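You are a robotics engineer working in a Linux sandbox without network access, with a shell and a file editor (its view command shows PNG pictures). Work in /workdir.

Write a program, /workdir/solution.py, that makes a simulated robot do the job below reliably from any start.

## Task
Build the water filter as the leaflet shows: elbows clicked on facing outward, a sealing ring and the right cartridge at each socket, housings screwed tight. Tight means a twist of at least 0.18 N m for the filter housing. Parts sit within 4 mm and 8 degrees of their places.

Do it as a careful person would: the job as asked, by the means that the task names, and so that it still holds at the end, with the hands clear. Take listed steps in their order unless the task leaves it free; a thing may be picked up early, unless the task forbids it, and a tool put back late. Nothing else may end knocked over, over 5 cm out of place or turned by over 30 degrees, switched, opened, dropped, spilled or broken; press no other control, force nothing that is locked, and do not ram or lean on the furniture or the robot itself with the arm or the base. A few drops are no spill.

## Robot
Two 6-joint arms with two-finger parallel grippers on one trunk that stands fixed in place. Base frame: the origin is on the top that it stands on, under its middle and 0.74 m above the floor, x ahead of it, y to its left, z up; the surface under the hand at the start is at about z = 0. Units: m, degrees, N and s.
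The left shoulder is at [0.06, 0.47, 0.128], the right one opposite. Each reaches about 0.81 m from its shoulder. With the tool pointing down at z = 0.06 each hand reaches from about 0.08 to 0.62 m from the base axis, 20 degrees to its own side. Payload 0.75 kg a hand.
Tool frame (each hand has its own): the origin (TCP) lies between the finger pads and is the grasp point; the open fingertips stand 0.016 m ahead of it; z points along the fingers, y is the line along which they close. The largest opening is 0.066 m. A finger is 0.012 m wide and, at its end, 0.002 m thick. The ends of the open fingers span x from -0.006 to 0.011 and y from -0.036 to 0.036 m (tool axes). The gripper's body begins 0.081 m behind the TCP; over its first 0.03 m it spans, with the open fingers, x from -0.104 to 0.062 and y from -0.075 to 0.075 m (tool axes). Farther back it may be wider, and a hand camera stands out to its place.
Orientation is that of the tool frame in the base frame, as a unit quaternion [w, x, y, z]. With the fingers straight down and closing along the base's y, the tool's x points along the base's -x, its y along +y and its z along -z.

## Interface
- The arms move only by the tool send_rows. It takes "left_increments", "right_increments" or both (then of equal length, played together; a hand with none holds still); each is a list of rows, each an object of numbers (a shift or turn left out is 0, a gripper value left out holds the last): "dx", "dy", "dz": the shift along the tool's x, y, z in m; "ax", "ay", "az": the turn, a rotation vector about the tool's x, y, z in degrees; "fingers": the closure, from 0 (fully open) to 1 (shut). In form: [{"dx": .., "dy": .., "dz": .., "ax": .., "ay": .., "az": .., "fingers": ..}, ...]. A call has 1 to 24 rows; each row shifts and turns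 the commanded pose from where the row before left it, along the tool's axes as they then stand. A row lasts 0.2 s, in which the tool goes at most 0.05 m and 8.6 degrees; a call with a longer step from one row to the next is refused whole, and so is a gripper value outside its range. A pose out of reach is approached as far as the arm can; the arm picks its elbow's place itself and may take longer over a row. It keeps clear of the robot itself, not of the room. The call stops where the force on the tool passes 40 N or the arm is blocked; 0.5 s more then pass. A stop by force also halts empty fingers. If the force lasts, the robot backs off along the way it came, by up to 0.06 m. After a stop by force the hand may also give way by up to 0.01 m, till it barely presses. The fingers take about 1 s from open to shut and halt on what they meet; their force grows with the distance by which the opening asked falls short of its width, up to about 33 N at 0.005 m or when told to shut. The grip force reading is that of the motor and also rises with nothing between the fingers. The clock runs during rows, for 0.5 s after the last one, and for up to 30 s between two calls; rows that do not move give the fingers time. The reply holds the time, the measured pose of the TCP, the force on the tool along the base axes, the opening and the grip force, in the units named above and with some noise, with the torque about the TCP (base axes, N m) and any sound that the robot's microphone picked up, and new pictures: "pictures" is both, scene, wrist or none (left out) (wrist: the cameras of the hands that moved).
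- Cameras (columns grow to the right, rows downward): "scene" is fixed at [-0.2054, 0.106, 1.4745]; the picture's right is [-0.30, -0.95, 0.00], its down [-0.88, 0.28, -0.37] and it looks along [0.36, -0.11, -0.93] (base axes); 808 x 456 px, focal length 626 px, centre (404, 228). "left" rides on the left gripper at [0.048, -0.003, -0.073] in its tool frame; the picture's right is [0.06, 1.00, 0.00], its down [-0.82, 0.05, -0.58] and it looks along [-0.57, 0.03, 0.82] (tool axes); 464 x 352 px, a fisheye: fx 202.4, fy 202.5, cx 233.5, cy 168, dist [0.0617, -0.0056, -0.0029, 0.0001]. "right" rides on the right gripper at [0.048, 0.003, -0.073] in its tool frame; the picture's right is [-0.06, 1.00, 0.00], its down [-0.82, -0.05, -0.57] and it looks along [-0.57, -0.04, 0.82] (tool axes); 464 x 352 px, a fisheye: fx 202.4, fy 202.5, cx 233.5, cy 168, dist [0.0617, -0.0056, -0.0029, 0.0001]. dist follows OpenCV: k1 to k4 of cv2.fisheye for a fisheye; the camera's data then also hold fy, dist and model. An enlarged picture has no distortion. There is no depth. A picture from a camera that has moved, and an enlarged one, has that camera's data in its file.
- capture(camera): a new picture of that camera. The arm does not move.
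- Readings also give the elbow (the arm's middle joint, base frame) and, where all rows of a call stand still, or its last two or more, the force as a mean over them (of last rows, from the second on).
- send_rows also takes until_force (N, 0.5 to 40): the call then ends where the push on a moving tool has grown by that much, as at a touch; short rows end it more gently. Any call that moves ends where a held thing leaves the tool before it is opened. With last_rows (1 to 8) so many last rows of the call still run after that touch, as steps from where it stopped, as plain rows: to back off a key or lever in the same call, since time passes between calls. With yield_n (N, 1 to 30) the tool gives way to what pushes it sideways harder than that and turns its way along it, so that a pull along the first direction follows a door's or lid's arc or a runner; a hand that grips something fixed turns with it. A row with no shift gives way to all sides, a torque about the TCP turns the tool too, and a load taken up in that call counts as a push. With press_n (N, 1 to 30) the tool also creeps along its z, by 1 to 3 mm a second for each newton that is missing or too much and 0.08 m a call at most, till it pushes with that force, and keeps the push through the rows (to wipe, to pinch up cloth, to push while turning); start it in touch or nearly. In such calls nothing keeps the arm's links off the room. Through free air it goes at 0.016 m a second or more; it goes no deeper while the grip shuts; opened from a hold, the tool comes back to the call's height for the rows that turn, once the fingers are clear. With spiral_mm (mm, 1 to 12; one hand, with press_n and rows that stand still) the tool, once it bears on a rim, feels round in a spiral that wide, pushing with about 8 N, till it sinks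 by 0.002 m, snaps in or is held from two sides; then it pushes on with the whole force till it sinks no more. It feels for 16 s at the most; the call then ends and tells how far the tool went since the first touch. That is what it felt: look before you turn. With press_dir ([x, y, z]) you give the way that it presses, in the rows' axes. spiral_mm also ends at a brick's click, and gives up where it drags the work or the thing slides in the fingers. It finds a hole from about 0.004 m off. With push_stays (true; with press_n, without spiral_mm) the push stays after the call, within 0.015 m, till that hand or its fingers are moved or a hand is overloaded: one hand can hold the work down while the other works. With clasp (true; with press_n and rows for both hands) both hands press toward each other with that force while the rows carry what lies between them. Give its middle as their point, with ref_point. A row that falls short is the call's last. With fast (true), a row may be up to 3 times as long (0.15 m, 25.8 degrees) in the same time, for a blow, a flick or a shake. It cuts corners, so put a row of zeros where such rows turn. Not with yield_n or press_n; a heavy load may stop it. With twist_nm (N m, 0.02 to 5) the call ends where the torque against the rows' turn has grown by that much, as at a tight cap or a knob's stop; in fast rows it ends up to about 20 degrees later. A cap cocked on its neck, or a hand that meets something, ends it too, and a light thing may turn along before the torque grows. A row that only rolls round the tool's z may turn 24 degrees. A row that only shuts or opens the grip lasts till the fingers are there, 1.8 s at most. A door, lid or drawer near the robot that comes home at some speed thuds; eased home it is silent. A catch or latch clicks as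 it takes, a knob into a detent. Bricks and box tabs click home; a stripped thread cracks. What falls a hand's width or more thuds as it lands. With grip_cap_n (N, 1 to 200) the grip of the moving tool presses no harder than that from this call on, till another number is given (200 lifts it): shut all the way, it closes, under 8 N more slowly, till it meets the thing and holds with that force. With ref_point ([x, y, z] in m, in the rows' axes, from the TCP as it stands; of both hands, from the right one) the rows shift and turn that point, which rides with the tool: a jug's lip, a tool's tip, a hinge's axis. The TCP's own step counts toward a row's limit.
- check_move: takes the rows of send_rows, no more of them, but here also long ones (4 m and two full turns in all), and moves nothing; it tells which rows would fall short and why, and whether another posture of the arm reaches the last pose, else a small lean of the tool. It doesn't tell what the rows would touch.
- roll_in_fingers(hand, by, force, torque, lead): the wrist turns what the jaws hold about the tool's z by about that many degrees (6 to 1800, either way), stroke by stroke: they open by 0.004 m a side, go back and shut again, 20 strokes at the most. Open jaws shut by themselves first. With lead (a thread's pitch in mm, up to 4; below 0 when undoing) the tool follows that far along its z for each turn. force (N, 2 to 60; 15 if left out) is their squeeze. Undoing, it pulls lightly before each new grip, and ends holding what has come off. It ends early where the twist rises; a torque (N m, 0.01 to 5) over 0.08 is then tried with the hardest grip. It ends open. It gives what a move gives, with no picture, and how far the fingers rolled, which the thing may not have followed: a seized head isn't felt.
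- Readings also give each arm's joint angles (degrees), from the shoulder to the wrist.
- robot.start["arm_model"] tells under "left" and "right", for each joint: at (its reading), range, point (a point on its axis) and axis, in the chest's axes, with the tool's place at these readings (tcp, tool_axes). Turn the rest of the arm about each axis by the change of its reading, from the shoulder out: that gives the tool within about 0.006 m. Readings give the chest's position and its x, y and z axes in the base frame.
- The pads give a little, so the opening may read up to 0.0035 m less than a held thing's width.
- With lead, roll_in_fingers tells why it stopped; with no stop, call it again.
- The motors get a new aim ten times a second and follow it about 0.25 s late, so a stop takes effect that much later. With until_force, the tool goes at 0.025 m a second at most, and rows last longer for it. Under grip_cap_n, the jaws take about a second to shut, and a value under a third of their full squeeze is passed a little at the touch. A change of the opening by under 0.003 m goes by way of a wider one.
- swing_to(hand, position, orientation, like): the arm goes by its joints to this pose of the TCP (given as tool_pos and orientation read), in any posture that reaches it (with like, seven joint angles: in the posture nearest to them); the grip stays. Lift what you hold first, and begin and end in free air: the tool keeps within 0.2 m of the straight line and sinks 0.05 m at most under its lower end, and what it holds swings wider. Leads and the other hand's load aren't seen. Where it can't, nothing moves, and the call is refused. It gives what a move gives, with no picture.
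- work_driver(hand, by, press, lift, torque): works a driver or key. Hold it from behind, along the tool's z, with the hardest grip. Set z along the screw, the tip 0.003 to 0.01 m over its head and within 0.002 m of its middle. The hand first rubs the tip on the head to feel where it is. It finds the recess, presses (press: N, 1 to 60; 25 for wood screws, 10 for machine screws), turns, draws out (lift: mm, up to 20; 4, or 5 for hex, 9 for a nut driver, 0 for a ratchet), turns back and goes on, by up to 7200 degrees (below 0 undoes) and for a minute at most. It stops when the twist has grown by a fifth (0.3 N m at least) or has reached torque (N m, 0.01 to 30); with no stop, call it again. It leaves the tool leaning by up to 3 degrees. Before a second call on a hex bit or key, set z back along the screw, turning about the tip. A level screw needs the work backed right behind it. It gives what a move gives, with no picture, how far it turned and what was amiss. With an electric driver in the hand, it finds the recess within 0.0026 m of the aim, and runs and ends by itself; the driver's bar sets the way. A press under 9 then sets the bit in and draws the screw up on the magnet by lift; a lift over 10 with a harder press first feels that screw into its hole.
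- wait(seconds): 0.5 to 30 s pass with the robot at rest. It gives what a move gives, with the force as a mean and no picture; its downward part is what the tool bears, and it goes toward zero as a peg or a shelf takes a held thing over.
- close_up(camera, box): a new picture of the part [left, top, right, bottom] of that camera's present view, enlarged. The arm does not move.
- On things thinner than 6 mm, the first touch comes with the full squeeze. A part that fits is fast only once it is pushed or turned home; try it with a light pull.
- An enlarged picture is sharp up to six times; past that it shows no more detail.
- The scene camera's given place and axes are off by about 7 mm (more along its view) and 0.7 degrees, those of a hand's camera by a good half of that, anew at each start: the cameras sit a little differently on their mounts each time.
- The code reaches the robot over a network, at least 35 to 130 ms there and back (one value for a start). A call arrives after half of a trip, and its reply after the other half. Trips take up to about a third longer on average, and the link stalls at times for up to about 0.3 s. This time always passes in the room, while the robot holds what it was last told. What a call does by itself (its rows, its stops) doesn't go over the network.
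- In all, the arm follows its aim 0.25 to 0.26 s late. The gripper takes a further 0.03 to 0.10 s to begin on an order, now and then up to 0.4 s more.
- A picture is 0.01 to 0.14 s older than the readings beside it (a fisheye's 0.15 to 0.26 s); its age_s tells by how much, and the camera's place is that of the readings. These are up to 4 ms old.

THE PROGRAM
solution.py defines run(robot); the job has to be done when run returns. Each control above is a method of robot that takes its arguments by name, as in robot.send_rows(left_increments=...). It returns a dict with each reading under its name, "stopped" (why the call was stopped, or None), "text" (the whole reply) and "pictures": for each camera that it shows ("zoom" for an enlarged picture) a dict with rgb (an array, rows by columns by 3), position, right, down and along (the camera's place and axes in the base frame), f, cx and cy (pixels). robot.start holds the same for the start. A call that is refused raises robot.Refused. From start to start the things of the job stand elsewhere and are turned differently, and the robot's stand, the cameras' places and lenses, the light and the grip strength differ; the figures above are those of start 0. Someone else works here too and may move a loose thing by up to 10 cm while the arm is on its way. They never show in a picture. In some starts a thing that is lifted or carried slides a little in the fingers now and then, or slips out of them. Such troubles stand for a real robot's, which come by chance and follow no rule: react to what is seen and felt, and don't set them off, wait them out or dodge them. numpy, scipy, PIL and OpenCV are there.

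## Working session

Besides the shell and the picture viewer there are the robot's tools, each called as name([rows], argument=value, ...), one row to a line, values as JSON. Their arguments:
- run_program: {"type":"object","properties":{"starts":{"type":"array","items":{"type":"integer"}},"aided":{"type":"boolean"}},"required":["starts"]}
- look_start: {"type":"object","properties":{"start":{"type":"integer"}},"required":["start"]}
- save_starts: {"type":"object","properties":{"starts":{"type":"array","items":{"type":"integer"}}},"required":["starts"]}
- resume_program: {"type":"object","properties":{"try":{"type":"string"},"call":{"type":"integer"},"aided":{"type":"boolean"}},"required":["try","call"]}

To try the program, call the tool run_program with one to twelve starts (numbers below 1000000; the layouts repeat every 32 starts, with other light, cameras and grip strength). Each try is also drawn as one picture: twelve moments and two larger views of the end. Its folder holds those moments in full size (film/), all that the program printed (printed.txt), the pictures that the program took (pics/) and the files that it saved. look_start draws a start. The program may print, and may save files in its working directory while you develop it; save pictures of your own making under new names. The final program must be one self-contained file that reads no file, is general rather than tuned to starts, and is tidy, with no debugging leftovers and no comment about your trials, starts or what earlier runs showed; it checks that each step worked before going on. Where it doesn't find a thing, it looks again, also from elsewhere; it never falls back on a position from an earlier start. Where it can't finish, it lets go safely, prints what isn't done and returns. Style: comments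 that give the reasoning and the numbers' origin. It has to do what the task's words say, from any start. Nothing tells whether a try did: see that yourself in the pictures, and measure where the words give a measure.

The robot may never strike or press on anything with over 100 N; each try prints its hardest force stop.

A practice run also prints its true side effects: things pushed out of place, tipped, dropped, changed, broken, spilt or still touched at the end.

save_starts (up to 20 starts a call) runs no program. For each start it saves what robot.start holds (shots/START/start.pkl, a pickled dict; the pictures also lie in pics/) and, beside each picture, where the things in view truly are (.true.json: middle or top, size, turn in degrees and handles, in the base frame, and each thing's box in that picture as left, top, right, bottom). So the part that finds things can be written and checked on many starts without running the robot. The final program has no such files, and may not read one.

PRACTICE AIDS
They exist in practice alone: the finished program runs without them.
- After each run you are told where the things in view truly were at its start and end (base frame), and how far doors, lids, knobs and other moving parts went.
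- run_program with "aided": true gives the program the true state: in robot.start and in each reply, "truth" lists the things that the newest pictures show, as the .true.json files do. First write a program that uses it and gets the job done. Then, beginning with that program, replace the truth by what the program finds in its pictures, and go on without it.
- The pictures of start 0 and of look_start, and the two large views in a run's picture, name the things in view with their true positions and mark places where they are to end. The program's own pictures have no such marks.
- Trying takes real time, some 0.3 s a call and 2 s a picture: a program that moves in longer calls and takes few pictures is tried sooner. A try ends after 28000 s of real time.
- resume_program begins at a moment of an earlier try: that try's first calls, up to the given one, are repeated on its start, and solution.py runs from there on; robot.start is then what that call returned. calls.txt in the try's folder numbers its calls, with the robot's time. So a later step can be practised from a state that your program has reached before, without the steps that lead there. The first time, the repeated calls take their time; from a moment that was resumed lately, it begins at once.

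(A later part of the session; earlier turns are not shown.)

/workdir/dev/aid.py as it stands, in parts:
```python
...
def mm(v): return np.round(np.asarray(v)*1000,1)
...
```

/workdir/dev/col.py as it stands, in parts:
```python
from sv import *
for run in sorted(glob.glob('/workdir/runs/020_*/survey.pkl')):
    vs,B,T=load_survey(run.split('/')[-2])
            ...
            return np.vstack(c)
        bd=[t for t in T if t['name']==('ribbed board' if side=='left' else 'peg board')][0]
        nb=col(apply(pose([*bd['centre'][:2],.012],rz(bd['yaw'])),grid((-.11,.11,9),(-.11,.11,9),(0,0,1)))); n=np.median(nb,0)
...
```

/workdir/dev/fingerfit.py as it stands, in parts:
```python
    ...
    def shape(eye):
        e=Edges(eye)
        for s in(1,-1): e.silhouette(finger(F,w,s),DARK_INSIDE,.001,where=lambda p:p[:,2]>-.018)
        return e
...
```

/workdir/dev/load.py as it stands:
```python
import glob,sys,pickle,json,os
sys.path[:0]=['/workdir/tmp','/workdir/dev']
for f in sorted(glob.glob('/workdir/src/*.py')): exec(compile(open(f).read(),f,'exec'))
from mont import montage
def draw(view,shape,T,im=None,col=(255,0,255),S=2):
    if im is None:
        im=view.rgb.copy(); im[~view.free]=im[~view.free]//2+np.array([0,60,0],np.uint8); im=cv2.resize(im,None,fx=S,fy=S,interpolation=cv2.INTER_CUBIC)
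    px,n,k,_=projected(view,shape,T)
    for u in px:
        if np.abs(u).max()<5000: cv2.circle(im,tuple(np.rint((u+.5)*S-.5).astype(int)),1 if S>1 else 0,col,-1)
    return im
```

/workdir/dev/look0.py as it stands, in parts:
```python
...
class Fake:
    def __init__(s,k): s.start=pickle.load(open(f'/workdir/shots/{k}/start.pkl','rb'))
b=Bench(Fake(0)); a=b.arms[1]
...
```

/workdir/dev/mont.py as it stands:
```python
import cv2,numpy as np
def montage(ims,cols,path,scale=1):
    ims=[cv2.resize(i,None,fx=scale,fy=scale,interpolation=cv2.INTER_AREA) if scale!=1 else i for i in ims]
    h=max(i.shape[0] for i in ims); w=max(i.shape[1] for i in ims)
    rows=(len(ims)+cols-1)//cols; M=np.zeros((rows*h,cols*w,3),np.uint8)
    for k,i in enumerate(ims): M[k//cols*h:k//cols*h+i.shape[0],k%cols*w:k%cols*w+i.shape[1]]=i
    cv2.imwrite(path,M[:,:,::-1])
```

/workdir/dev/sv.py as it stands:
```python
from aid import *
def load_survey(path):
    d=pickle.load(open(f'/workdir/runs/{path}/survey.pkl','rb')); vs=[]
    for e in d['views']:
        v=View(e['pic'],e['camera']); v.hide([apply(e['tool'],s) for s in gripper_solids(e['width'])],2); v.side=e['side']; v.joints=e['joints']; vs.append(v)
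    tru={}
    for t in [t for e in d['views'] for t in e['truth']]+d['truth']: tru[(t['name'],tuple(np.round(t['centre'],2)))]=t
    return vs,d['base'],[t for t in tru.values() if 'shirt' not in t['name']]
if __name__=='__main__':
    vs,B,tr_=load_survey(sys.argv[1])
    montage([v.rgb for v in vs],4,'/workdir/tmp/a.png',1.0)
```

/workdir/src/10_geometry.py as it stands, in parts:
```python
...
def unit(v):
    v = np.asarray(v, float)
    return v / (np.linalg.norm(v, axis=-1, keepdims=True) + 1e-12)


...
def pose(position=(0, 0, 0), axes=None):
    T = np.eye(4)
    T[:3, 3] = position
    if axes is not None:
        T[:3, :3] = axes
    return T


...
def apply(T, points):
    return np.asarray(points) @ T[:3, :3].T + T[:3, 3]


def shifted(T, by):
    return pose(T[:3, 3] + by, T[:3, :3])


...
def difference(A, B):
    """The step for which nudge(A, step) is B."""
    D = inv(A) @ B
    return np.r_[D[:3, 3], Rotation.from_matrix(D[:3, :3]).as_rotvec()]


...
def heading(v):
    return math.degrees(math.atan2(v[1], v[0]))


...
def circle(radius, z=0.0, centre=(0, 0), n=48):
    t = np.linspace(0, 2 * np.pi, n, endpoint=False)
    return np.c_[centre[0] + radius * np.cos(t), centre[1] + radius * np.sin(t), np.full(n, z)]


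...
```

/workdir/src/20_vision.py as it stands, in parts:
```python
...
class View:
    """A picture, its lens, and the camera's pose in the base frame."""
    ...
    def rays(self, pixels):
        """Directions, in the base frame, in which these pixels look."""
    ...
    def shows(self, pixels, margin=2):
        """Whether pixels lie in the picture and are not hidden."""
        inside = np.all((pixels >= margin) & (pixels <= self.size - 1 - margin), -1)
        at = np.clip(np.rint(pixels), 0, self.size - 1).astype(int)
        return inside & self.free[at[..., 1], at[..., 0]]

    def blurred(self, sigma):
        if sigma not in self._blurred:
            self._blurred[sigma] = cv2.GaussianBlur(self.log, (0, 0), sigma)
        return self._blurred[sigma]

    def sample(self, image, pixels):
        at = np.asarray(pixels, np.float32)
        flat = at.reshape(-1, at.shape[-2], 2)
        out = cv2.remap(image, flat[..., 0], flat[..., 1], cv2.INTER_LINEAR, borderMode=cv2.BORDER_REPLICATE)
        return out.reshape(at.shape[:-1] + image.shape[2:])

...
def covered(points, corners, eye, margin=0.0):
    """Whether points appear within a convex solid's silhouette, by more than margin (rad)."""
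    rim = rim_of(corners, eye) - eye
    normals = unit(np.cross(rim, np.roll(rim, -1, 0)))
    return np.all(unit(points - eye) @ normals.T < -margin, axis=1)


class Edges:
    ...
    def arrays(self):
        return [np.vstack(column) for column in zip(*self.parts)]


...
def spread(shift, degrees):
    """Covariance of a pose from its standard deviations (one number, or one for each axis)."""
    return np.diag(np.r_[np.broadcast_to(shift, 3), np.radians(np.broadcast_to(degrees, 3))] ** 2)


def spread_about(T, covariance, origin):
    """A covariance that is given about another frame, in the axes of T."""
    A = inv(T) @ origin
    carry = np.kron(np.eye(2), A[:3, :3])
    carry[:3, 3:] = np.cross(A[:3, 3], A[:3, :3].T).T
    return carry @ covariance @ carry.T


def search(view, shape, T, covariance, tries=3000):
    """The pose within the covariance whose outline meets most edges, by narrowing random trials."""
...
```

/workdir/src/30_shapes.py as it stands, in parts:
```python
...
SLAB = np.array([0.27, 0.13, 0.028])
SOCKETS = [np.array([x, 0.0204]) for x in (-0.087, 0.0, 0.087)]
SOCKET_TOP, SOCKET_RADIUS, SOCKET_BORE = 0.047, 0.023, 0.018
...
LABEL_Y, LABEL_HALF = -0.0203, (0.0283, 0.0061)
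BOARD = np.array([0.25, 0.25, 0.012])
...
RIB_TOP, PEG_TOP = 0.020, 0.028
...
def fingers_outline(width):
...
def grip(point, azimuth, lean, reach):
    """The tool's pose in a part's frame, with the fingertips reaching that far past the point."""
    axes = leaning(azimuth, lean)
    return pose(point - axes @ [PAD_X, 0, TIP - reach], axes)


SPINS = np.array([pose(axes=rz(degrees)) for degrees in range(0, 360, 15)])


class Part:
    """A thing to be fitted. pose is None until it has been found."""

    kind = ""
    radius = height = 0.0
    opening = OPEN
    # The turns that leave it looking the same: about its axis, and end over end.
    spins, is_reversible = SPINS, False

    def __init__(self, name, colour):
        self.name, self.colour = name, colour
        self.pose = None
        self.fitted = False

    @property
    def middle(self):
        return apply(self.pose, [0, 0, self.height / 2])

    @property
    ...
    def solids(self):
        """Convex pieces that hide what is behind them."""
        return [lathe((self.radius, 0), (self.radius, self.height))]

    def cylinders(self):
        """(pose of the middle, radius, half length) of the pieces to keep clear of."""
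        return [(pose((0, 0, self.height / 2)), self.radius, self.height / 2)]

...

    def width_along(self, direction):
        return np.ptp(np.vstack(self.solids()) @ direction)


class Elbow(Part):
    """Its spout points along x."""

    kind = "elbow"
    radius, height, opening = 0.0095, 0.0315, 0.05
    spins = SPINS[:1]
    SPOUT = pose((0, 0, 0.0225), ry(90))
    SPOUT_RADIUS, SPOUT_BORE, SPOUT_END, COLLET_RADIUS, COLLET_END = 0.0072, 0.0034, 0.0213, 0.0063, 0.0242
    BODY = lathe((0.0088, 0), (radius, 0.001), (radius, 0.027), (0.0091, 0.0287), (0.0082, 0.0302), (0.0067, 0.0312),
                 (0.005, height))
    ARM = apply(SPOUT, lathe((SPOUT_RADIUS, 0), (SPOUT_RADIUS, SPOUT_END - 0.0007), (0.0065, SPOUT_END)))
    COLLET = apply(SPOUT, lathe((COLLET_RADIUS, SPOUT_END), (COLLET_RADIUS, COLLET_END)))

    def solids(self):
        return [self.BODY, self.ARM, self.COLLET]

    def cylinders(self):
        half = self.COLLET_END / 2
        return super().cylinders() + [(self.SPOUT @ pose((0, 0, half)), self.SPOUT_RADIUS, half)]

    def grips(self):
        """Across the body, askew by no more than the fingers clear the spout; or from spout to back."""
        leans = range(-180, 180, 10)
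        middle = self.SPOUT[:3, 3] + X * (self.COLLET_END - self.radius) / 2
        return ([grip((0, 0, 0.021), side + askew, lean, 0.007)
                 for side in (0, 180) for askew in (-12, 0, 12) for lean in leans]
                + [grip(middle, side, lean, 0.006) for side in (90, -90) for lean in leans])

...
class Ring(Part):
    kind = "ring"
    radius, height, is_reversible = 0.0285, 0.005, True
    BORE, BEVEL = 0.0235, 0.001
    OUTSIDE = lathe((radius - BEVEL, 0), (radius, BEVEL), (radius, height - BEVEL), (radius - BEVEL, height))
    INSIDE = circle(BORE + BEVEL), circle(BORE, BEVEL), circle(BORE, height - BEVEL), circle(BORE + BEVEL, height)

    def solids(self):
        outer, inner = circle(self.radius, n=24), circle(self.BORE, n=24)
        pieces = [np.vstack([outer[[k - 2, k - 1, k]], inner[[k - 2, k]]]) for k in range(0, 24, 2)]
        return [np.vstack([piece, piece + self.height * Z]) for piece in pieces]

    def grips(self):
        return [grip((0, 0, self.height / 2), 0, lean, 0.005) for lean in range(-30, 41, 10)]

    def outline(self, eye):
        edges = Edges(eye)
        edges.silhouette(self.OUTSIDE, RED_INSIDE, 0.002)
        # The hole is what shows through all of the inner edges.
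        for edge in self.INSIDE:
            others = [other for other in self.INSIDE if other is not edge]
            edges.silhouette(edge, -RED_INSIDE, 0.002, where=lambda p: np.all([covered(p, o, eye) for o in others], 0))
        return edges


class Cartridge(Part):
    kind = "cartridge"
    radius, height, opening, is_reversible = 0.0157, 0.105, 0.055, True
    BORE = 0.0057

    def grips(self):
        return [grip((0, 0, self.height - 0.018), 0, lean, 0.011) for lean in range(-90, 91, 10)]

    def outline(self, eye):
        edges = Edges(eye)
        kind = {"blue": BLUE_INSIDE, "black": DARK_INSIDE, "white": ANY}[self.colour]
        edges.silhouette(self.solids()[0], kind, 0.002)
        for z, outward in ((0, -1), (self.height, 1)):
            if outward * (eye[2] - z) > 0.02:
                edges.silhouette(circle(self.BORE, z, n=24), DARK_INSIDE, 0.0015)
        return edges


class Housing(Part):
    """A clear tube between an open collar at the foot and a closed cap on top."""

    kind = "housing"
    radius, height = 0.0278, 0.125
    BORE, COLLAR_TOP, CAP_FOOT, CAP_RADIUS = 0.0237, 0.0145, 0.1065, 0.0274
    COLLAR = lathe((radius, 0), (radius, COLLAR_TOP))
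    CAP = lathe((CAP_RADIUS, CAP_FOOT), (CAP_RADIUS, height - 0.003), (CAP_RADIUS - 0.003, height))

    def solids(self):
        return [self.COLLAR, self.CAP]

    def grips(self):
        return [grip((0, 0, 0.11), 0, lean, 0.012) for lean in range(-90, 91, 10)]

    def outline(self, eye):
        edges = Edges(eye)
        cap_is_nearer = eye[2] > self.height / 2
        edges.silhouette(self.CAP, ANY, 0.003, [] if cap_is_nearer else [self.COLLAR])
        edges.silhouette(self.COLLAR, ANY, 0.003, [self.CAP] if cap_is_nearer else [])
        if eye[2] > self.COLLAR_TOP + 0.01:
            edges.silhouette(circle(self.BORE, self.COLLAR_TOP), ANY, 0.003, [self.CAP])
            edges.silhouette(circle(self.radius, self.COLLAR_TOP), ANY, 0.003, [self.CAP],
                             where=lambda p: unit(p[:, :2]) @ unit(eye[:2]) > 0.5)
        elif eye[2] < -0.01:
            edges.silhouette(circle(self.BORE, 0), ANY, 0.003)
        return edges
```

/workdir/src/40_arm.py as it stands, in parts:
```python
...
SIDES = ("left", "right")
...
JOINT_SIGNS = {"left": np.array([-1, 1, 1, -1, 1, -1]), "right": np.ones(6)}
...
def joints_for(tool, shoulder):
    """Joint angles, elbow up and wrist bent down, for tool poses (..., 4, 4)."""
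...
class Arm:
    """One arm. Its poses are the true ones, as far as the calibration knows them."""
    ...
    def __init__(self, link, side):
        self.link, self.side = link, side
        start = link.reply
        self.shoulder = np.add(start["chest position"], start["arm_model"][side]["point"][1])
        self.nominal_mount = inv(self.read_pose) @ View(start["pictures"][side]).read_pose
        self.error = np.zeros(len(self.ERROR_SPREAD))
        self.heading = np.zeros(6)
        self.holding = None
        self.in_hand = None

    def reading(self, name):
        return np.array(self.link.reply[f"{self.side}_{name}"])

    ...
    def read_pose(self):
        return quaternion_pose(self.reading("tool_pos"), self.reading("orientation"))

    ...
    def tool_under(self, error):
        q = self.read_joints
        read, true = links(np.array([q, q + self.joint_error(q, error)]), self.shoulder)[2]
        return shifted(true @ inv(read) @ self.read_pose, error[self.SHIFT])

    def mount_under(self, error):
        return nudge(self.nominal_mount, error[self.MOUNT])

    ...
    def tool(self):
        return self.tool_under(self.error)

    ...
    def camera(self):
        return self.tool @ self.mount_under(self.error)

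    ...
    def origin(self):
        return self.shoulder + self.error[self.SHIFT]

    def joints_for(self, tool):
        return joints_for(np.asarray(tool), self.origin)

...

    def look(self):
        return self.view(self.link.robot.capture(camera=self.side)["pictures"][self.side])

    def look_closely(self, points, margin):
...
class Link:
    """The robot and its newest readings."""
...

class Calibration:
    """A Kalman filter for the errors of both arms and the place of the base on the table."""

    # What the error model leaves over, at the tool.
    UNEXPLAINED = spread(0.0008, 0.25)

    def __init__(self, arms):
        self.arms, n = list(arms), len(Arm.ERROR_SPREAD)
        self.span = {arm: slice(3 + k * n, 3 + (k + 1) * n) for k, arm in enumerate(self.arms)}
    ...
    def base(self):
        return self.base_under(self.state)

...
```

View /workdir/tmp/a.png

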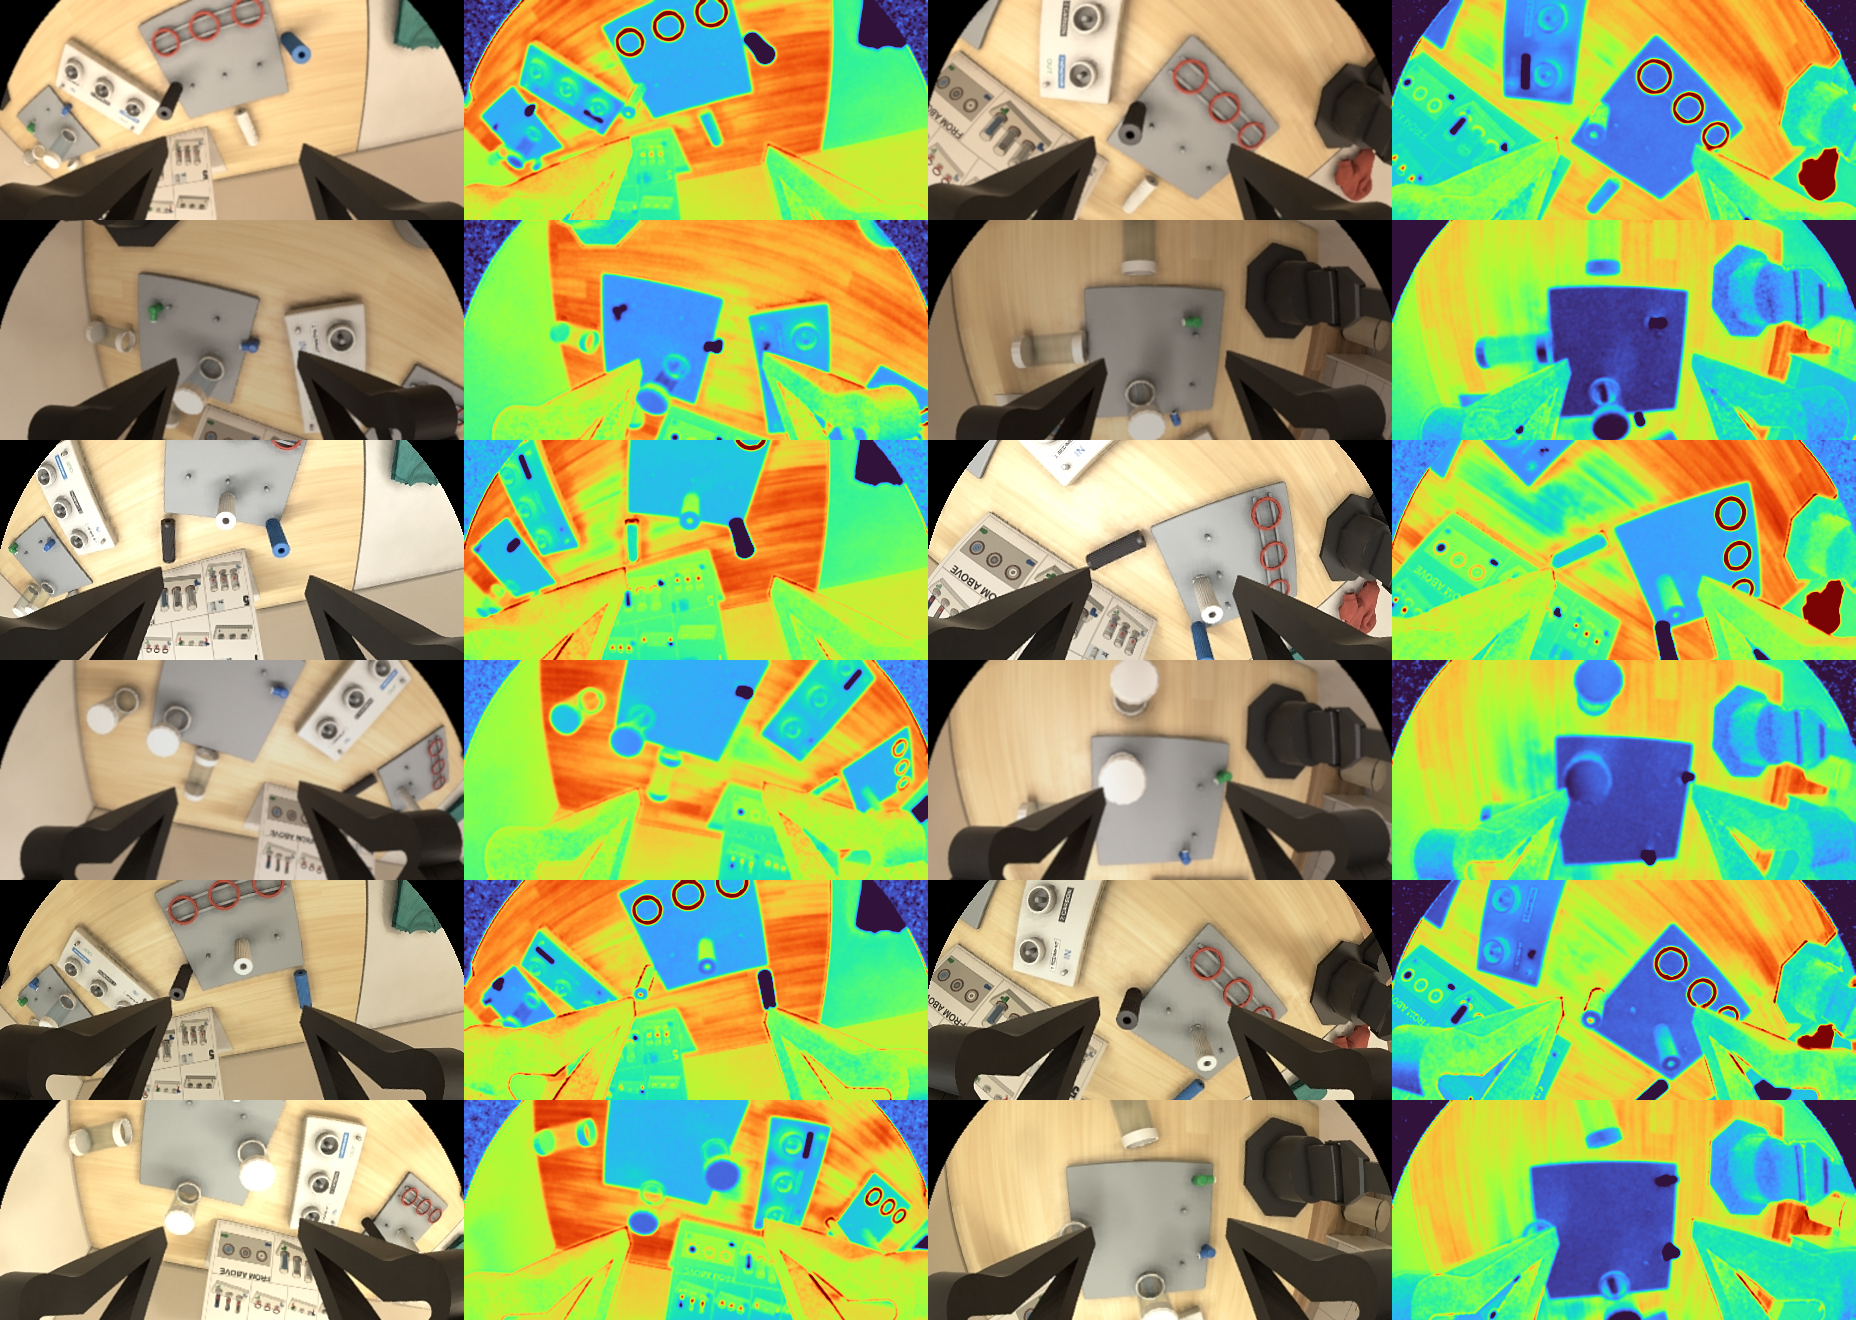

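```bash
cd /workdir; python3 - <<'EOF'
import re
s=open('src/30_shapes.py').read()
s=s.replace('''    def width_along(self, direction):
        return np.ptp(np.vstack(self.solids()) @ direction)
''','''    def core(self):
        """Points well inside, which show the part's colour from every side."""
        return np.vstack([apply(T, circle(0.45 * r, z, n=4)) for T, r, half in self.cylinders()
                          for z in np.linspace(0.005 - half, half - 0.005, 2 + int(half / 0.012))])

    def resting(self, axes, level=0.0):
        """The pose with these axes that lies on the level, its middle over the origin."""
        middle, lowest = axes[:, 2] * self.height / 2, (np.vstack(self.solids()) @ axes[2]).min()
        return pose((-middle[0], -middle[1], level - lowest), axes)

    def rests(self):
        """The ways it may lie about: on the table, a board or the base, or leaning on an edge of one."""
        return [self.resting(rz(yaw) @ tipped, level) for tipped, levels, yaws in self.attitudes
                for level in levels for yaw in yaws]
''')
s=s.replace('''SPINS = np.array([pose(axes=rz(degrees)) for degrees in range(0, 360, 15)])
''','''SPINS = np.array([pose(axes=rz(degrees)) for degrees in range(0, 360, 15)])
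LEVELS = (0.0, BOARD[2], SLAB[2])
''')
s=s.replace('''    spins, is_reversible = SPINS, False
''','''    spins, is_reversible = SPINS, False
    # (how it is tipped, the levels it may rest on, the headings to try) for each way of lying.
    attitudes = []
''')
s=s.replace('''    spins = SPINS[:1]
''','''    spins = SPINS[:1]
    attitudes = [(rx(roll), LEVELS, range(0, 360, 20)) for roll in (0, 90, 180, 270)]
''')
s=s.replace('''    BORE, BEVEL = 0.0235, 0.001
''','''    attitudes = [(ry(0), LEVELS + (RIB_TOP, SOCKET_TOP), [0]), (ry(15), LEVELS, range(0, 360, 45)),
                 (ry(30), LEVELS, range(0, 360, 45))]
    BORE, BEVEL = 0.0235, 0.001
''')
s=s.replace('''    def grips(self):
        return [grip((0, 0, self.height / 2), 0, lean, 0.005)''','''    def core(self):
        return circle((self.radius + self.BORE) / 2, self.height / 2, n=16)

    def grips(self):
        return [grip((0, 0, self.height / 2), 0, lean, 0.005)''')
s=s.replace('''    BORE = 0.0057
''','''    attitudes = [(ry(0), LEVELS, [0]), (ry(90), LEVELS, range(0, 180, 8)), (ry(82), [0], range(0, 360, 8)),
                 (ry(72), [0], range(0, 360, 8))]
    BORE = 0.0057
''')
s=s.replace('''    radius, height = 0.0278, 0.125
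''','''    radius, height = 0.0278, 0.125
    attitudes = ([(ry(tilt), LEVELS, [0]) for tilt in (0, 180)] + [(ry(90), LEVELS[:2], range(0, 360, 8))]
                 + [(ry(tilt), [0], range(0, 360, 8)) for tilt in (76, 84, 96, 104)])
''')
s=s.replace('''        return [self.COLLAR, self.CAP]
''','''        return [self.COLLAR, self.CAP]

    def core(self):
        return circle(0.016, (self.CAP_FOOT + self.height) / 2, n=8)
''')
open('src/30_shapes.py','w').write(s)
EOF
cat > src/60_find.py <<'EOF'
# ---------------------------------------------------------------------------
# Finding things anywhere on the table.
# ---------------------------------------------------------------------------

COLOURS = ("red", "green", "blue", "black", "white")


def ramp(values, low, high):
    return np.clip((values - low) / (high - low), 0, 1)


def colour_shares(log, usual):
    """How much each pixel has of each of the COLOURS, against the picture's usual colour.

    Against that, rings read about 0.7 in red, elbows 0.4 in green or 0.9 in blue, and carbon 1.3 darker."""
    r, g, b = np.moveaxis(log - usual, -1, 0)
    red, green, blue = ramp(r - g, 0.2, 0.45), ramp(g - (r + b) / 2, 0.12, 0.3), ramp(b - r, 0.4, 0.65)
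    plain = 1 - np.maximum(red, np.maximum(green, blue))
    light = (r + g + b) / 3
    return np.stack([red, green, blue, plain * ramp(-light, 0.75, 1.1), plain * ramp(light, -0.3, 0.1)], -1)


class Evidence:
    """What some views together show at each point over the table: level edges and colours.

    Each view is spread along its rays. What truly is at a point adds up over the views, and the rest blurs."""

    STEP, TOP = 0.004, 0.144

    def __init__(self, views):
        self.origin = np.array([TABLE_X[0], TABLE_Y[0], 0.0])
        nx, ny, nz = np.ceil((np.array([TABLE_X[1], TABLE_Y[1], self.TOP]) - self.origin) / self.STEP).astype(int)
        sums = np.zeros((nz, nx, ny, 3 + len(COLOURS)), np.float32)
        for view in views:
            plan, corner, cell = self.plan(view)
            for k in range(nz):
                # A higher level shows the same rays, drawn together toward the camera.
                scale = view.eye[2] / (view.eye[2] - k * self.STEP)
                x, y = (view.eye[:2] + scale * (self.origin - view.eye)[:2] - corner) / cell
                size = scale * self.STEP / cell
                sums[k] += cv2.warpAffine(plan, np.array([[size, 0, y], [0, size, x]]), (ny, nx),
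                                          flags=cv2.INTER_LINEAR | cv2.WARP_INVERSE_MAP)
        # A point that only one view shows, and that at a slant, counts for little.
        self.channels = np.ascontiguousarray(np.moveaxis(sums[..., 1:] / (sums[..., :1] + 0.4), -1, 0), np.float16)

    @staticmethod
    def plan(view, cell=0.002):
        """The view laid flat on the table: weight, then edge direction and colours times that weight."""
        span = np.arange(-1.5 * view.eye[2], 1.5 * view.eye[2], cell)
        places = np.stack(np.meshgrid(view.eye[0] + span, view.eye[1] + span, [0.0], indexing="ij"), -1)[:, :, 0]
        pixels = view.pixels(places)
        shown = cv2.erode(view.shows(pixels).astype(np.uint8), np.ones((5, 5)))
        weight = shown * ramp(-unit(places - view.eye)[..., 2], 0.55, 0.9)
        log = view.sample(view.blurred(0.7), pixels)
        along_x, along_y = np.gradient(cv2.GaussianBlur(log, (0, 0), 1.3), axis=(0, 1))
        # Squaring the gradient as a complex number makes a step count the same whichever side is lighter.
        edge = ((along_x + 1j * along_y) ** 2).mean(-1)
        edge /= np.abs(edge) + 0.015 ** 2
        usual = np.median(log[weight > 0.5], 0)
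        layers = np.dstack([np.ones_like(weight), edge.real, edge.imag, colour_shares(log, usual)])
        return (layers * weight[..., None]).astype(np.float32), places[0, 0, :2], cell

    def summed(self, channel, points, weights):
        """For each place on the table, the weighted mean of a channel at these points from there."""
        volume = self.channels[channel]
        nz, nx, ny = volume.shape
        total = np.zeros((nx, ny), np.float32)
        for (i, j, k), weight in zip(np.rint(points / self.STEP).astype(int), weights):
            if 0 <= k < nz:
                here = total[max(-i, 0):nx - max(i, 0), max(-j, 0):ny - max(j, 0)]
                here += np.float32(weight) * volume[k, max(i, 0):nx + min(i, 0), max(j, 0):ny + min(j, 0)]
        return total / len(points)

    def likely(self, shape, rests, colour=None, core=None):
        """For each place on the table, the best score among the resting poses, and which of them has it."""
        best, which = np.full(self.channels.shape[2:], -np.inf), np.zeros(self.channels.shape[2:], int)
        for k, T in enumerate(rests):
            points, directions, _ = shape(apply(inv(T), 0.6 * Z)).arrays()
            pick = np.linspace(0, len(points) - 1, min(len(points), 48)).astype(int)
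            points, directions = apply(T, points[pick]), directions[pick] @ T[:3, :3].T
            across = -(directions[:, 0] + 1j * directions[:, 1]) ** 2
            score = self.summed(0, points, across.real) + self.summed(1, points, across.imag)
            if colour is not None:
                share = self.summed(2 + COLOURS.index(colour), apply(T, core), np.ones(len(core)))
                score = score * ramp(share, 0, 0.4) if colour == "white" else share * (0.5 + score)
            which[score > best] = k
            best = np.maximum(best, score)
        return best, which

    def proposals(self, shape, rests, count, colour=None, core=None):
        """(score, pose) of the likeliest places, best first."""
        best, which = self.likely(shape, rests, colour, core)
        peaks = np.argwhere(best >= cv2.dilate(best, np.ones((7, 7))))
        peaks = peaks[np.argsort(-best[tuple(peaks.T)])[:count]]
        return [(best[i, j], shifted(rests[which[i, j]], self.origin + self.STEP * np.array([i, j, 0])))
                for i, j in peaks]


def plan_view(view, z, step):
    """The level z of the table as if seen from above: log colours, validity, and each cell's place."""
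    xs, ys = np.arange(*TABLE_X, step), np.arange(*TABLE_Y, step)
    places = np.stack([*np.meshgrid(xs, ys, indexing="ij"), np.full((len(xs), len(ys)), z)], -1)
    pixels = view.pixels(places)
    steep = unit(places - view.eye)[..., 2] < -0.35
    return view.sample(view.log, pixels), view.shows(pixels) & steep, places


def spot_base(view):
    """Likely poses of the base, best first: where its dark sockets and labels show on a light slab."""
    step = 0.003
    colours, valid, places = plan_view(view, 0.035, step)
    light = colours.mean(-1)
    # Dark spots smaller than 4.5 cm stand out from a closing of that size.
    dark = np.clip(cv2.morphologyEx(light, cv2.MORPH_CLOSE, np.ones((15, 15))) - light, 0, 0.4) * valid
    cells = (np.indices((101, 101)).transpose(1, 2, 0) - 50) * step
    best = []
    for yaw in range(0, 360, 5):
        p = cells @ rz(yaw)[:2, :2]
        spots = sum(np.linalg.norm(p - c, axis=-1) < SOCKET_BORE for c in SOCKETS)
        spots = spots + sum(np.all(np.abs(p - [c[0], LABEL_Y]) < LABEL_HALF, -1) for c in SOCKETS[1:])
        rest = np.all(np.abs(p) < SLAB[:2] / 2, -1) & (spots == 0)
        score = cv2.filter2D(dark.astype(np.float32), -1, (spots / spots.sum() - 1.5 * rest / rest.sum()).astype(np.float32))
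        at = np.unravel_index(score.argmax(), score.shape)
        best.append((score[at], pose(places[at] * [1, 1, 0], rz(yaw))))
    poses = []
    for _, T in sorted(best, key=lambda entry: -entry[0]):
        if all(gap(T, other)[0] > 0.03 or gap(T, other)[1] > 20 for other in poses):
            poses.append(T)
    return poses[:3]
EOF
cd dev; cat > det1.py <<'EOF'
from sv import *
parts=[Elbow("blue elbow","blue"),Elbow("green elbow","green"),Ring("sealing ring","red"),Cartridge("sediment cartridge","white"),Cartridge("carbon cartridge","black"),Cartridge("membrane cartridge","blue"),Housing("filter housing","white")]
for run in sys.argv[1:]:
    vs,B,T=load_survey(run); t0=time.time(); E=Evidence(vs); print(run,round(time.time()-t0,1))
    def show(name,props,mid):
        c=np.array([t['centre'] for t in T if t['name']==name])
        o=[]
        for s,P in props:
            d=np.linalg.norm(c-apply(P,mid),axis=1).min() if len(c) else 9
            o.append(f"{s:.2f}"+(f"*{d*1000:.0f}" if d<.02 else ""))
        print(' ',name[:8],' '.join(o),f"({time.time()-t0:.1f})")
    for p in parts:
        t0=time.time(); show(p.name,E.proposals(p.outline,p.rests(),8,p.colour,p.core()),[0,0,p.height/2])
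    for t in T:
        if 'board' in t['name']: t['name']='board'
    t0=time.time(); show('board',E.proposals(board_outline,[pose(axes=rz(y)) for y in range(0,90,2)],5),[0,0,.012])
    t0=time.time(); show('leaflet',E.proposals(leaflet_outline,[pose(axes=rz(y)) for y in range(-110,-70,1)],5),[0,.096,.133])
    t0=time.time(); show('filter base',E.proposals(base_outline,[pose(axes=rz(y)) for y in range(0,360,3)],5),[0,0,.027])
EOF
python3 det1.py 020_start11 020_start19 020_start2
```

```text
020_start11 6.5
  blue elb 0.73*9 0.62 0.22 0.22 0.10 0.06 0.05 0.05 (10.6)
  green el 0.77*12 0.65*4 0.13 0.10 0.00 0.00 0.00 0.00 (10.4)
  sealing  0.77*11 0.67*8 0.66*7 0.11 0.10 0.09 0.08 0.07 (2.5)
  sediment 0.47*9 0.39 0.39 0.38 0.38 0.38 0.38 0.37 (7.0)
  carbon c 0.73*8 0.68 0.68 0.63 0.62 0.61 0.60 0.60 (7.6)
  membrane 1.04*10 0.26 0.17 0.14 0.14 0.13 0.11 0.10 (7.1)
  filter h 0.68*1 0.28*8 0.27 0.24 0.23 0.22*19 0.22 0.22 (11.5)
  board 0.64*9 0.62*1 0.39 0.30 0.28 (1.3)
  leaflet 0.20*8 0.17 0.17 0.17 0.17 (0.8)
  filter b 0.56*2 0.40 0.31 0.31 0.29 (5.5)
020_start19 7.5
  blue elb 0.69*12 0.64*5 0.56 0.25 0.25 0.24 0.13 0.05 (11.0)
  green el 0.64*9 0.15 0.09 0.00 0.00 0.00 0.00 0.00 (11.2)
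  sealing  0.81*13 0.80*5 0.74*11 0.13 0.13 0.09 0.09 0.08 (2.6)
  sediment 0.54*6 0.41 0.40 0.40 0.38 0.38 0.36 0.34 (7.3)
  carbon c 0.69 0.68 0.67 0.61 0.60*6 0.59 0.58 0.58 (7.2)
  membrane 1.03*6 0.31 0.28 0.21 0.20 0.16 0.12 0.08 (6.9)
  filter h 0.71*3 0.70*3 0.38 0.25 0.25 0.24 0.24 0.23 (12.1)
  board 0.64*6 0.61*5 0.38 0.34 0.34 (1.5)
  leaflet 0.21*4 0.19*18 0.19 0.19 0.18 (0.8)
  filter b 0.49*7 0.40 0.29 0.28 0.28 (5.5)
020_start2 7.6
  blue elb 0.66*5 0.65 0.35 0.35 0.35 0.06 0.06 0.06 (10.1)
  green el 0.66*9 0.12 0.06 0.00 0.00 0.00 0.00 0.00 (9.1)
  sealing  0.77*8 0.76*4 0.75*9 0.12 0.11 0.11 0.08 0.08 (1.9)
  sediment 0.79*8 0.42 0.41 0.41 0.40 0.40 0.39 0.38 (5.1)
  carbon c 0.69 0.68*12 0.68 0.63 0.63 0.62 0.61 0.59 (5.1)
  membrane 1.10*8 0.30 0.15 0.14 0.13 0.13 0.12 0.12 (5.2)
  filter h 0.70*10 0.70*10 0.69*8 0.26 0.24 0.24 0.24 0.23 (8.4)
  board 0.61*9 0.51*12 0.36 0.32 0.31 (0.7)
  leaflet 0.21*2 0.18 0.18 0.18 0.18 (0.4)
  filter b 0.54*6 0.35 0.32 0.32 0.32 (4.2)
```

```bash
cd /workdir; python3 - <<'EOF'
s=open('src/60_find.py').read()
s=s.replace(", -1, 0), np.float16)",", -1, 0))")
open('src/60_find.py','w').write(s)
EOF
cd dev; cat > det2.py <<'EOF'
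from sv import *
parts=[Elbow("blue elbow","blue"),Elbow("green elbow","green"),Ring("sealing ring","red"),Cartridge("sediment cartridge","white"),Cartridge("carbon cartridge","black"),Cartridge("membrane cartridge","blue"),Housing("filter housing","white")]
for run in sys.argv[1:]:
    vs,B,T=load_survey(run); t0=time.time(); E=Evidence(vs); print(run,round(time.time()-t0,1))
    def show(name,props,mid,shape,cov):
        c=np.array([t['centre'] for t in T if t['name']==name])
        o=[]
        for s,P in props:
            m=apply(P,mid); V=[v for v in vs if v.shows(v.pixels(m[None]))[0] and np.linalg.norm(v.eye-m)<.5]
            if not V: continue
            f=fit(V,shape,P,cov,reaches=(5,3,2,2))
            d=apply(f.pose,mid)-c; d=d[np.linalg.norm(d,axis=1).argmin()]
            o.append(f"{s:.2f}/{f.support:.2f}"+(f"*{np.round(d*1000).astype(int)}" if np.linalg.norm(d)<.025 else ""))
        print(' ',name[:8],' '.join(o),f"({time.time()-t0:.1f})")
    for p in parts:
        t0=time.time(); show(p.name,E.proposals(p.outline,p.rests(),5,p.colour,p.core()),[0,0,p.height/2],p.outline,spread(.006,12))
    for t in T:
        if 'board' in t['name']: t['name']='board'
    flat=spread((.01,.01,.001),(.2,.2,3))
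    t0=time.time(); show('board',E.proposals(board_outline,[pose(axes=rz(y)) for y in range(0,90,2)],4),[0,0,.012],board_outline,flat)
    t0=time.time(); show('leaflet',E.proposals(leaflet_outline,[pose(axes=rz(y)) for y in range(-110,-70,1)],5),[0,.096,.133],leaflet_outline,flat)
    print('base',mm(B[:3,3]-[t for t in T if t['name']=='filter base'][0]['centre']))
EOF
python3 det2.py 020_start11 020_start19 020_start2
```

```text
020_start11 7.5
  blue elb 0.73/0.70*[-3  5 -6] 0.62/0.34 0.22/0.53 0.22/0.51 0.10/0.29 (4.7)
  green el 0.77/0.78*[-9 -1 -4] 0.65/0.47*[-1 -1 -8] 0.13/0.24 0.10/0.19 0.00/0.26 (5.7)
  sealing  0.77/0.92*[ 4  4 -5] 0.67/0.85*[ 7  4 -4] 0.66/0.90*[ 5  4 -4] 0.11/0.26 0.10/0.22 (3.3)
  sediment 0.47/0.92*[ 6  8 -1] 0.39/0.52 0.39/0.43 0.38/0.48 0.38/0.48 (3.2)
  carbon c 0.73/0.77*[ 7  5 -2] 0.68/0.21 0.68/0.33 0.63/0.41 0.62/0.22 (3.3)
  membrane 1.04/0.71*[ 5  6 -5] 0.26/0.20 0.17/0.18 0.14/0.09 0.14/0.18 (3.5)
  filter h 0.68/0.81*[-1 -1 -2] 0.28/0.89*[-3 -2 -2] 0.27/0.20 0.24/0.57 0.23/0.34 (6.4)
  board 0.64/0.85*[ 6  4 -5] 0.62/0.84*[-1 -1 -3] 0.39/0.39 0.30/0.33 (0.8)
  leaflet 0.20/1.00*[ 3 -5  0] 0.17/0.62 0.17/0.15 0.17/0.17 0.17/0.19 (0.6)
base [  0.5   0.7 -27. ]
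020_start19 4.2
  blue elb 0.69/0.70*[-4  9 -2] 0.64/0.45*[-2 -2 -3] 0.56/0.43 0.25/0.39 0.25/0.38 (4.3)
  green el 0.64/0.64*[-9 -1 -2] 0.15/0.17 0.09/0.21 0.00/0.28 (4.1)
  sealing  0.81/0.78*[-7 -5 -4] 0.80/0.75*[-5 -4 -3] 0.74/0.77*[-8 -4 -4] 0.13/0.26 0.13/0.27 (1.6)
  sediment 0.54/0.68*[-6 -3 -1] 0.41/0.64 0.40/0.47 0.40/0.56 0.38/0.52 (1.9)
  carbon c 0.69/0.28 0.68/0.20 0.67/0.38 0.61/0.33 0.60/0.80*[-5 -4 -1] (2.3)
  membrane 1.03/0.62*[-5 -1 -2] 0.31/0.26 0.28/0.30 0.21/0.15 0.20/0.14 (1.8)
  filter h 0.71/0.71*[-2  4  1] 0.70/0.74*[-3  3  2] 0.38/0.34 0.25/0.21 0.25/0.16 (5.0)
  board 0.64/0.68*[-6 -5 -4] 0.61/0.74*[-2  5 -1] 0.38/0.37 0.34/0.29 (1.0)
  leaflet 0.21/1.00*[-1 -1  0] 0.19/0.74*[-1 20  0] (0.3)
base [ -5.4   1.6 -27. ]
020_start2 8.2
  blue elb 0.66/0.53*[ 2 -4 -4] 0.65/0.37 0.35/0.44 0.35/0.32 0.35/0.39 (5.1)
  green el 0.66/0.50*[ 1 -6 -3] 0.12/0.32 0.06/0.18 0.00/0.27 0.00/0.28 (4.6)
  sealing  0.77/0.94*[ 5 -4 -3] 0.76/0.94*[ 5 -4 -3] 0.75/0.92*[ 5 -4 -3] 0.12/0.28 0.11/0.31 (2.9)
  sediment 0.79/0.97*[ 5 -5 -2] 0.42/0.41 0.41/0.39 0.41/0.37 0.40/0.66 (3.6)
  carbon c 0.69/0.36 0.68/0.81*[ 5 -5 -2] 0.68/0.25 0.63/0.30 0.63/0.33 (3.4)
  membrane 1.10/0.95*[ 5 -4 -2] 0.30/0.27 0.15/0.17 0.14/0.12 0.13/0.13 (3.8)
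  filter h 0.70/0.60*[ 9 -1 -2] 0.70/0.71*[ 9 -3 -3] 0.69/0.65*[ 8 -2 -3] 0.26/0.24 0.24/0.29 (7.1)
  board 0.61/0.89*[ 5 -5 -4] 0.51/0.68*[ 9 -2 -2] 0.36/0.42 0.32/0.31 (0.8)
  leaflet 0.21/1.00*[11 -1  0] 0.18/0.16 0.18/0.12 0.18/0.16 0.18/0.17 (0.7)
base [ 10.3  -0.8 -27. ]
```

```bash
cd /workdir; python3 - <<'EOF'
s=open('src/40_arm.py').read()
i=s.index('class Calibration:')
s=s[:i]+'''class Landmark:
    """A big thing that stands flat on the table. Its x, y and heading belong to the calibration's state."""

    def __init__(self, calibration, first, outline):
        self.calibration, self.span, self.outline = calibration, slice(first, first + 3), outline
        self.found = False

    def pose_under(self, state):
        x, y, yaw = state[self.span]
        return pose((x, y, 0), rz(yaw))

    @property
    def pose(self):
        return self.pose_under(self.calibration.state)

    def loosen(self, shift, degrees):
        self.calibration.covariance[self.span, self.span] += np.diag([shift, shift, degrees]) ** 2

    def guess(self, T, shift, degrees):
        """Forgets where it was."""
        self.calibration.state[self.span] = T[0, 3], T[1, 3], heading(T[:3, 0])
        self.calibration.covariance[self.span] = self.calibration.covariance[:, self.span] = 0
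        self.loosen(shift, degrees)


class Calibration:
    """A Kalman filter for the errors of both arms and the places of the base and the two boards."""

    # What the error model leaves over, at the tool.
    UNEXPLAINED = spread(0.0008, 0.25)

    def __init__(self, arms):
        n = len(Arm.ERROR_SPREAD)
        self.state = np.zeros(9 + 2 * n)
        self.covariance = np.diag(np.r_[np.ones(9), Arm.ERROR_SPREAD, Arm.ERROR_SPREAD] ** 2)
        self.base = Landmark(self, 0, base_outline)
        self.boards = [Landmark(self, first, board_outline) for first in (3, 6)]
        self.span = {arm.side: slice(9 + k * n, 9 + (k + 1) * n) for k, arm in enumerate(arms)}
        for arm in arms:
            arm.calibration = self

    def slopes(self, predict):
        here = predict(self.state)
        return np.array([difference(here, predict(self.state + step)) for step in 1e-4 * np.eye(len(self.state))]).T / 1e-4

    def learn(self, predict, seen, noise):
        """Takes in one pose that a camera saw; refuses it if it lies over five deviations off."""
        slopes, miss = self.slopes(predict), difference(predict(self.state), seen)
        weight = np.linalg.inv(slopes @ self.covariance @ slopes.T + noise)
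        if miss @ weight @ miss > 45:
            return False
        gain = self.covariance @ slopes.T @ weight
        self.state = self.state + gain @ miss
        self.covariance = self.covariance - gain @ slopes @ self.covariance
        self.covariance = (self.covariance + self.covariance.T) / 2
        return True

    def in_camera(self, arm, landmark):
        """The landmark's pose in the arm's camera, as a function of the state."""
        cameras = {}

        def predict(state):
            error = state[self.span[arm.side]]
            if error.tobytes() not in cameras:
                cameras[error.tobytes()] = inv(arm.tool_under(error) @ arm.mount_under(error))
            return cameras[error.tobytes()] @ landmark.pose_under(state)
        return predict

    def sight(self, arm, view, landmark):
        """The landmark's pose as this view shows it, or None. The filter learns from it."""
        predict, expected = self.in_camera(arm, landmark), landmark.pose
        slopes, unexplained = self.slopes(predict), spread_about(expected, self.UNEXPLAINED, arm.tool)
        covariance = slopes @ self.covariance @ slopes.T + unexplained
        loose = 4 * covariance + spread(0.002, 0.5)
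        for start in (expected, None):
            start = search(view, landmark.outline, expected, loose) if start is None else start
            found = fit([view], landmark.outline, start, 4 * loose, expected)
            if found.support > 0.8 and found.count > 50:
                local = fit([view], landmark.outline, found.pose, covariance, expected, reaches=(2, 2))
                if self.learn(predict, inv(view.pose) @ found.pose, np.linalg.inv(found.information + np.eye(6)) + unexplained):
                    # The same pose relative to the camera, whose own pose has just been corrected.
                    return arm.camera @ inv(view.pose) @ local.pose
        return None

    def learn_mount(self, arm, picture):
        """Finds the camera's place on the hand from the open, empty fingers in its picture."""
        def tool_in_camera(state):
            return inv(arm.mount_under(state[self.span[arm.side]]))

        view, outline = View(picture, arm.camera), fingers_outline(arm.width)
        # Only the step from the nearly black fingers counts, not steps among lighter things.
        view.log = np.minimum(view.log, np.float32(math.log(120)))
        loose = spread_about(arm.tool, spread(0.004, 0.4), view.pose)
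        found = fit([view], outline, search(view, outline, arm.tool, loose), 4 * loose, arm.tool)
        if found.support < 0.9:
            return False
        noise = np.linalg.inv(found.information + np.eye(6)) + spread(0.0002, 0.1)
        return self.learn(tool_in_camera, inv(view.pose) @ found.pose, noise)
'''
s=s.replace('''        self.error = np.zeros(len(self.ERROR_SPREAD))
''','''        self.calibration = None
''')
s=s.replace('''    def reading(self, name):
''','''    def frozen(self):
        """The arm as it reads now. Its poses still gain from what the calibration learns later."""
        arm = copy.copy(self)
        arm.link = copy.copy(self.link)
        return arm

    @property
    def error(self):
        return self.calibration.state[self.calibration.span[self.side]]

    def reading(self, name):
''')
s=s.replace('''    def look(self):
        return self.view(self.link.robot.capture(camera=self.side)["pictures"][self.side])
''','''    def picture(self):
        return self.link.robot.capture(camera=self.side)["pictures"][self.side]

    def look(self):
        return self.view(self.picture())
''')
open('src/40_arm.py','w').write(s)
EOF
cd dev; cat > sv2.py <<'EOF'
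from aid import *
class Fake:
    def __init__(s,k): s.start=pickle.load(open(f'/workdir/shots/{k}/start.pkl','rb'))
def old_survey(run):
    """bench (calibrated on the base) + shots, rebuilt from the 020 data"""
    k=int(run.split('start')[1]); d=pickle.load(open(f'/workdir/runs/{run}/survey.pkl','rb'))
    old=pickle.load(open(glob.glob(f'/workdir/runs/{run}/ck_*.pkl')[0],'rb'))
    link=Link(Fake(k)); arms=[Arm(link,s) for s in SIDES]; C=Calibration(arms)
    idx=np.r_[0:3,9:51]; C.state[idx]=old.calibration.state; C.covariance[np.ix_(idx,idx)]=old.calibration.covariance
    shots=[]
    for e in d['views']:
        a=arms[SIDES.index(e['side'])].frozen(); T=View(e['pic']).read_pose@inv(a.nominal_mount); s=a.side
        q=joints_for(T,a.shoulder)*JOINT_SIGNS[s]
        a.link.reply={**a.link.reply,f'{s}_tool_pos':T[:3,3],f'{s}_orientation':np.roll(Rotation.from_matrix(T[:3,:3]).as_quat(),1),f'{s}_joint angles':np.insert(q,2,0),f'{s}_grip_width':e['width']}
        shots.append((a,e['pic']))
    tru={}
    for t in [t for e in d['views'] for t in e['truth']]+d['truth']: tru[(t['name'],tuple(np.round(t['centre'],2)))]=t
    return link,arms,C,shots,[t for t in tru.values() if 'shirt' not in t['name']]
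RUNS=[r.split('/')[-2] for r in sorted(glob.glob('/workdir/runs/020_*/survey.pkl'))]
EOF
cat > cal3.py <<'EOF'
from sv2 import *
for run in RUNS:
    link,arms,C,shots,T=old_survey(run); t0=time.time()
    tb=[[t for t in T if t['name']==n][0] for n in ('ribbed board','peg board')]
    for L,t in zip(C.boards,tb): L.guess(pose([*t['centre'][:2],0],rz(t['yaw'])),.01,2)
    ok=''; res=[]
    for a,p in shots:
        L=C.boards[SIDES.index(a.side)]; r=C.sight(a,a.view(p),L); ok+='.x'[r is None]
    for a,p in shots:
        L=C.boards[SIDES.index(a.side)]; f=fit([a.view(p)],L.outline,L.pose,spread(.005,2)); res.append(f.pose[2,3])
    rings=[]
    R=Ring('','red')
    for t in T:
        if 'ring' in t['name']:
            P=pose(np.array(t['centre'])-[0,0,.0025]); f=fit([a.view(p) for a,p in shots[:8]],R.outline,P,spread(.01,3)); rings.append([*mm(f.pose[:3,3]-P[:3,3]),f.support])
    print(run,ok,'base',mm(C.base.pose[:2,3]-[t for t in T if t['name']=='filter base'][0]['centre'][:2]),[mm(L.pose[:2,3]-t['centre'][:2]).tolist() for L,t in zip(C.boards,tb)],'z',mm(np.median(res)),'ring',np.round(np.mean(rings,0),2),round(time.time()-t0))
EOF
python3 cal3.py
```

```text
020_start0 .........x.x.... base [ 1.5 -2.1] [[3.1, -0.6], [1.9, -4.0]] z -2.5 ring [ 2.57 -0.23 -3.1   0.92] 6
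020_start1 ................ base [1.7 0.6] [[-1.2, 3.6], [5.7, -0.8]] z -1.0 ring [-2.17  3.2  -3.    0.94] 5
020_start10 .........x.x..x. base [ 3.3 -1.2] [[5.3, 0.1], [5.0, -1.4]] z -1.6 ring [ 4.23  0.9  -1.8   0.9 ] 7
020_start11 ................ base [ 1.9 -0.2] [[4.5, 0.5], [-0.1, -1.9]] z -1.3 ring [ 2.7   1.17 -1.73  0.89] 5
020_start16 ................ base [ 7.3 -1.4] [[10.9, -0.3], [8.3, -2.3]] z -1.1 ring [ 9.37  0.63 -2.07  0.94] 4
020_start19 ................ base [-2.3  0.6] [[-3.3, 1.6], [1.0, 0.5]] z -0.6 ring [-4.13  1.5  -1.57  0.94] 4
020_start2 ........x....x.x base [ 9.7 -1.3] [[9.2, -0.2], [11.0, -2.7]] z -1.2 ring [ 8.2   0.1  -1.8   0.93] 5
020_start4 ..............x. base [ 1.7 -2. ] [[5.3, -2.9], [1.2, -4.5]] z -1.1 ring [ 3.63 -2.23 -2.27  0.89] 3
020_start5 ......x......... base [8.5 2.2] [[5.0, 3.6], [10.9, 1.6]] z -0.9 ring [ 3.83  3.67 -1.    0.91] 5
020_start7 .........x...... base [-0.4 -0.5] [[5.1, -2.7], [0.3, -1.7]] z -0.5 ring [ 3.2  -1.5  -1.5   0.94] 4
020_start9 ......x.xx...... base [-5.5  2.7] [[-4.7, 4.0], [-1.8, 0.7]] z -1.0 ring [-5.73  4.07 -1.57  0.87] 5
```

```bash
cd /workdir/dev; cat > cal4.py <<'EOF'
from sv2 import *
import load
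# height of the base relative to the board, both fitted in the same picture
D=[];Rz=[]
for run in RUNS:
    link,arms,C,shots,T=old_survey(run)
    tb=[[t for t in T if t['name']==n][0] for n in ('ribbed board','peg board')]
    for L,t in zip(C.boards,tb): L.guess(pose([*t['centre'][:2],0],rz(t['yaw'])),.01,2)
    for a,p in shots: C.sight(a,a.view(p),C.boards[SIDES.index(a.side)])
    for a,p in shots:
        L=C.boards[SIDES.index(a.side)]; v=a.view(p)
        f=fit([v],L.outline,L.pose,spread(.006,2)); g=fit([v],base_outline,C.base.pose,spread(.006,2))
        if min(f.support,g.support)>.85 and f.count>90 and g.count>200:
            m=(f.pose[:3,3]+g.pose[:3,3])/2
            D.append([apply(inv(f.pose),m)[2]-apply(inv(g.pose),m)[2]])
D=mm(D); print(len(D),np.median(D),D.std())
print([np.round(mm(old_survey(r)[2].state[[9+20,9+41]]),1).tolist() for r in RUNS])
EOF
python3 cal4.py
```

```text
32 3.45 2.0541283697410444
[[0.3, -0.1], [0.3, 0.0], [0.2, 0.8], [-0.7, 2.1], [-0.6, 0.9], [-0.1, 0.6], [-0.2, 0.9], [0.4, 1.1], [-0.1, 2.0], [-0.2, 1.6], [0.4, 1.6]]
```

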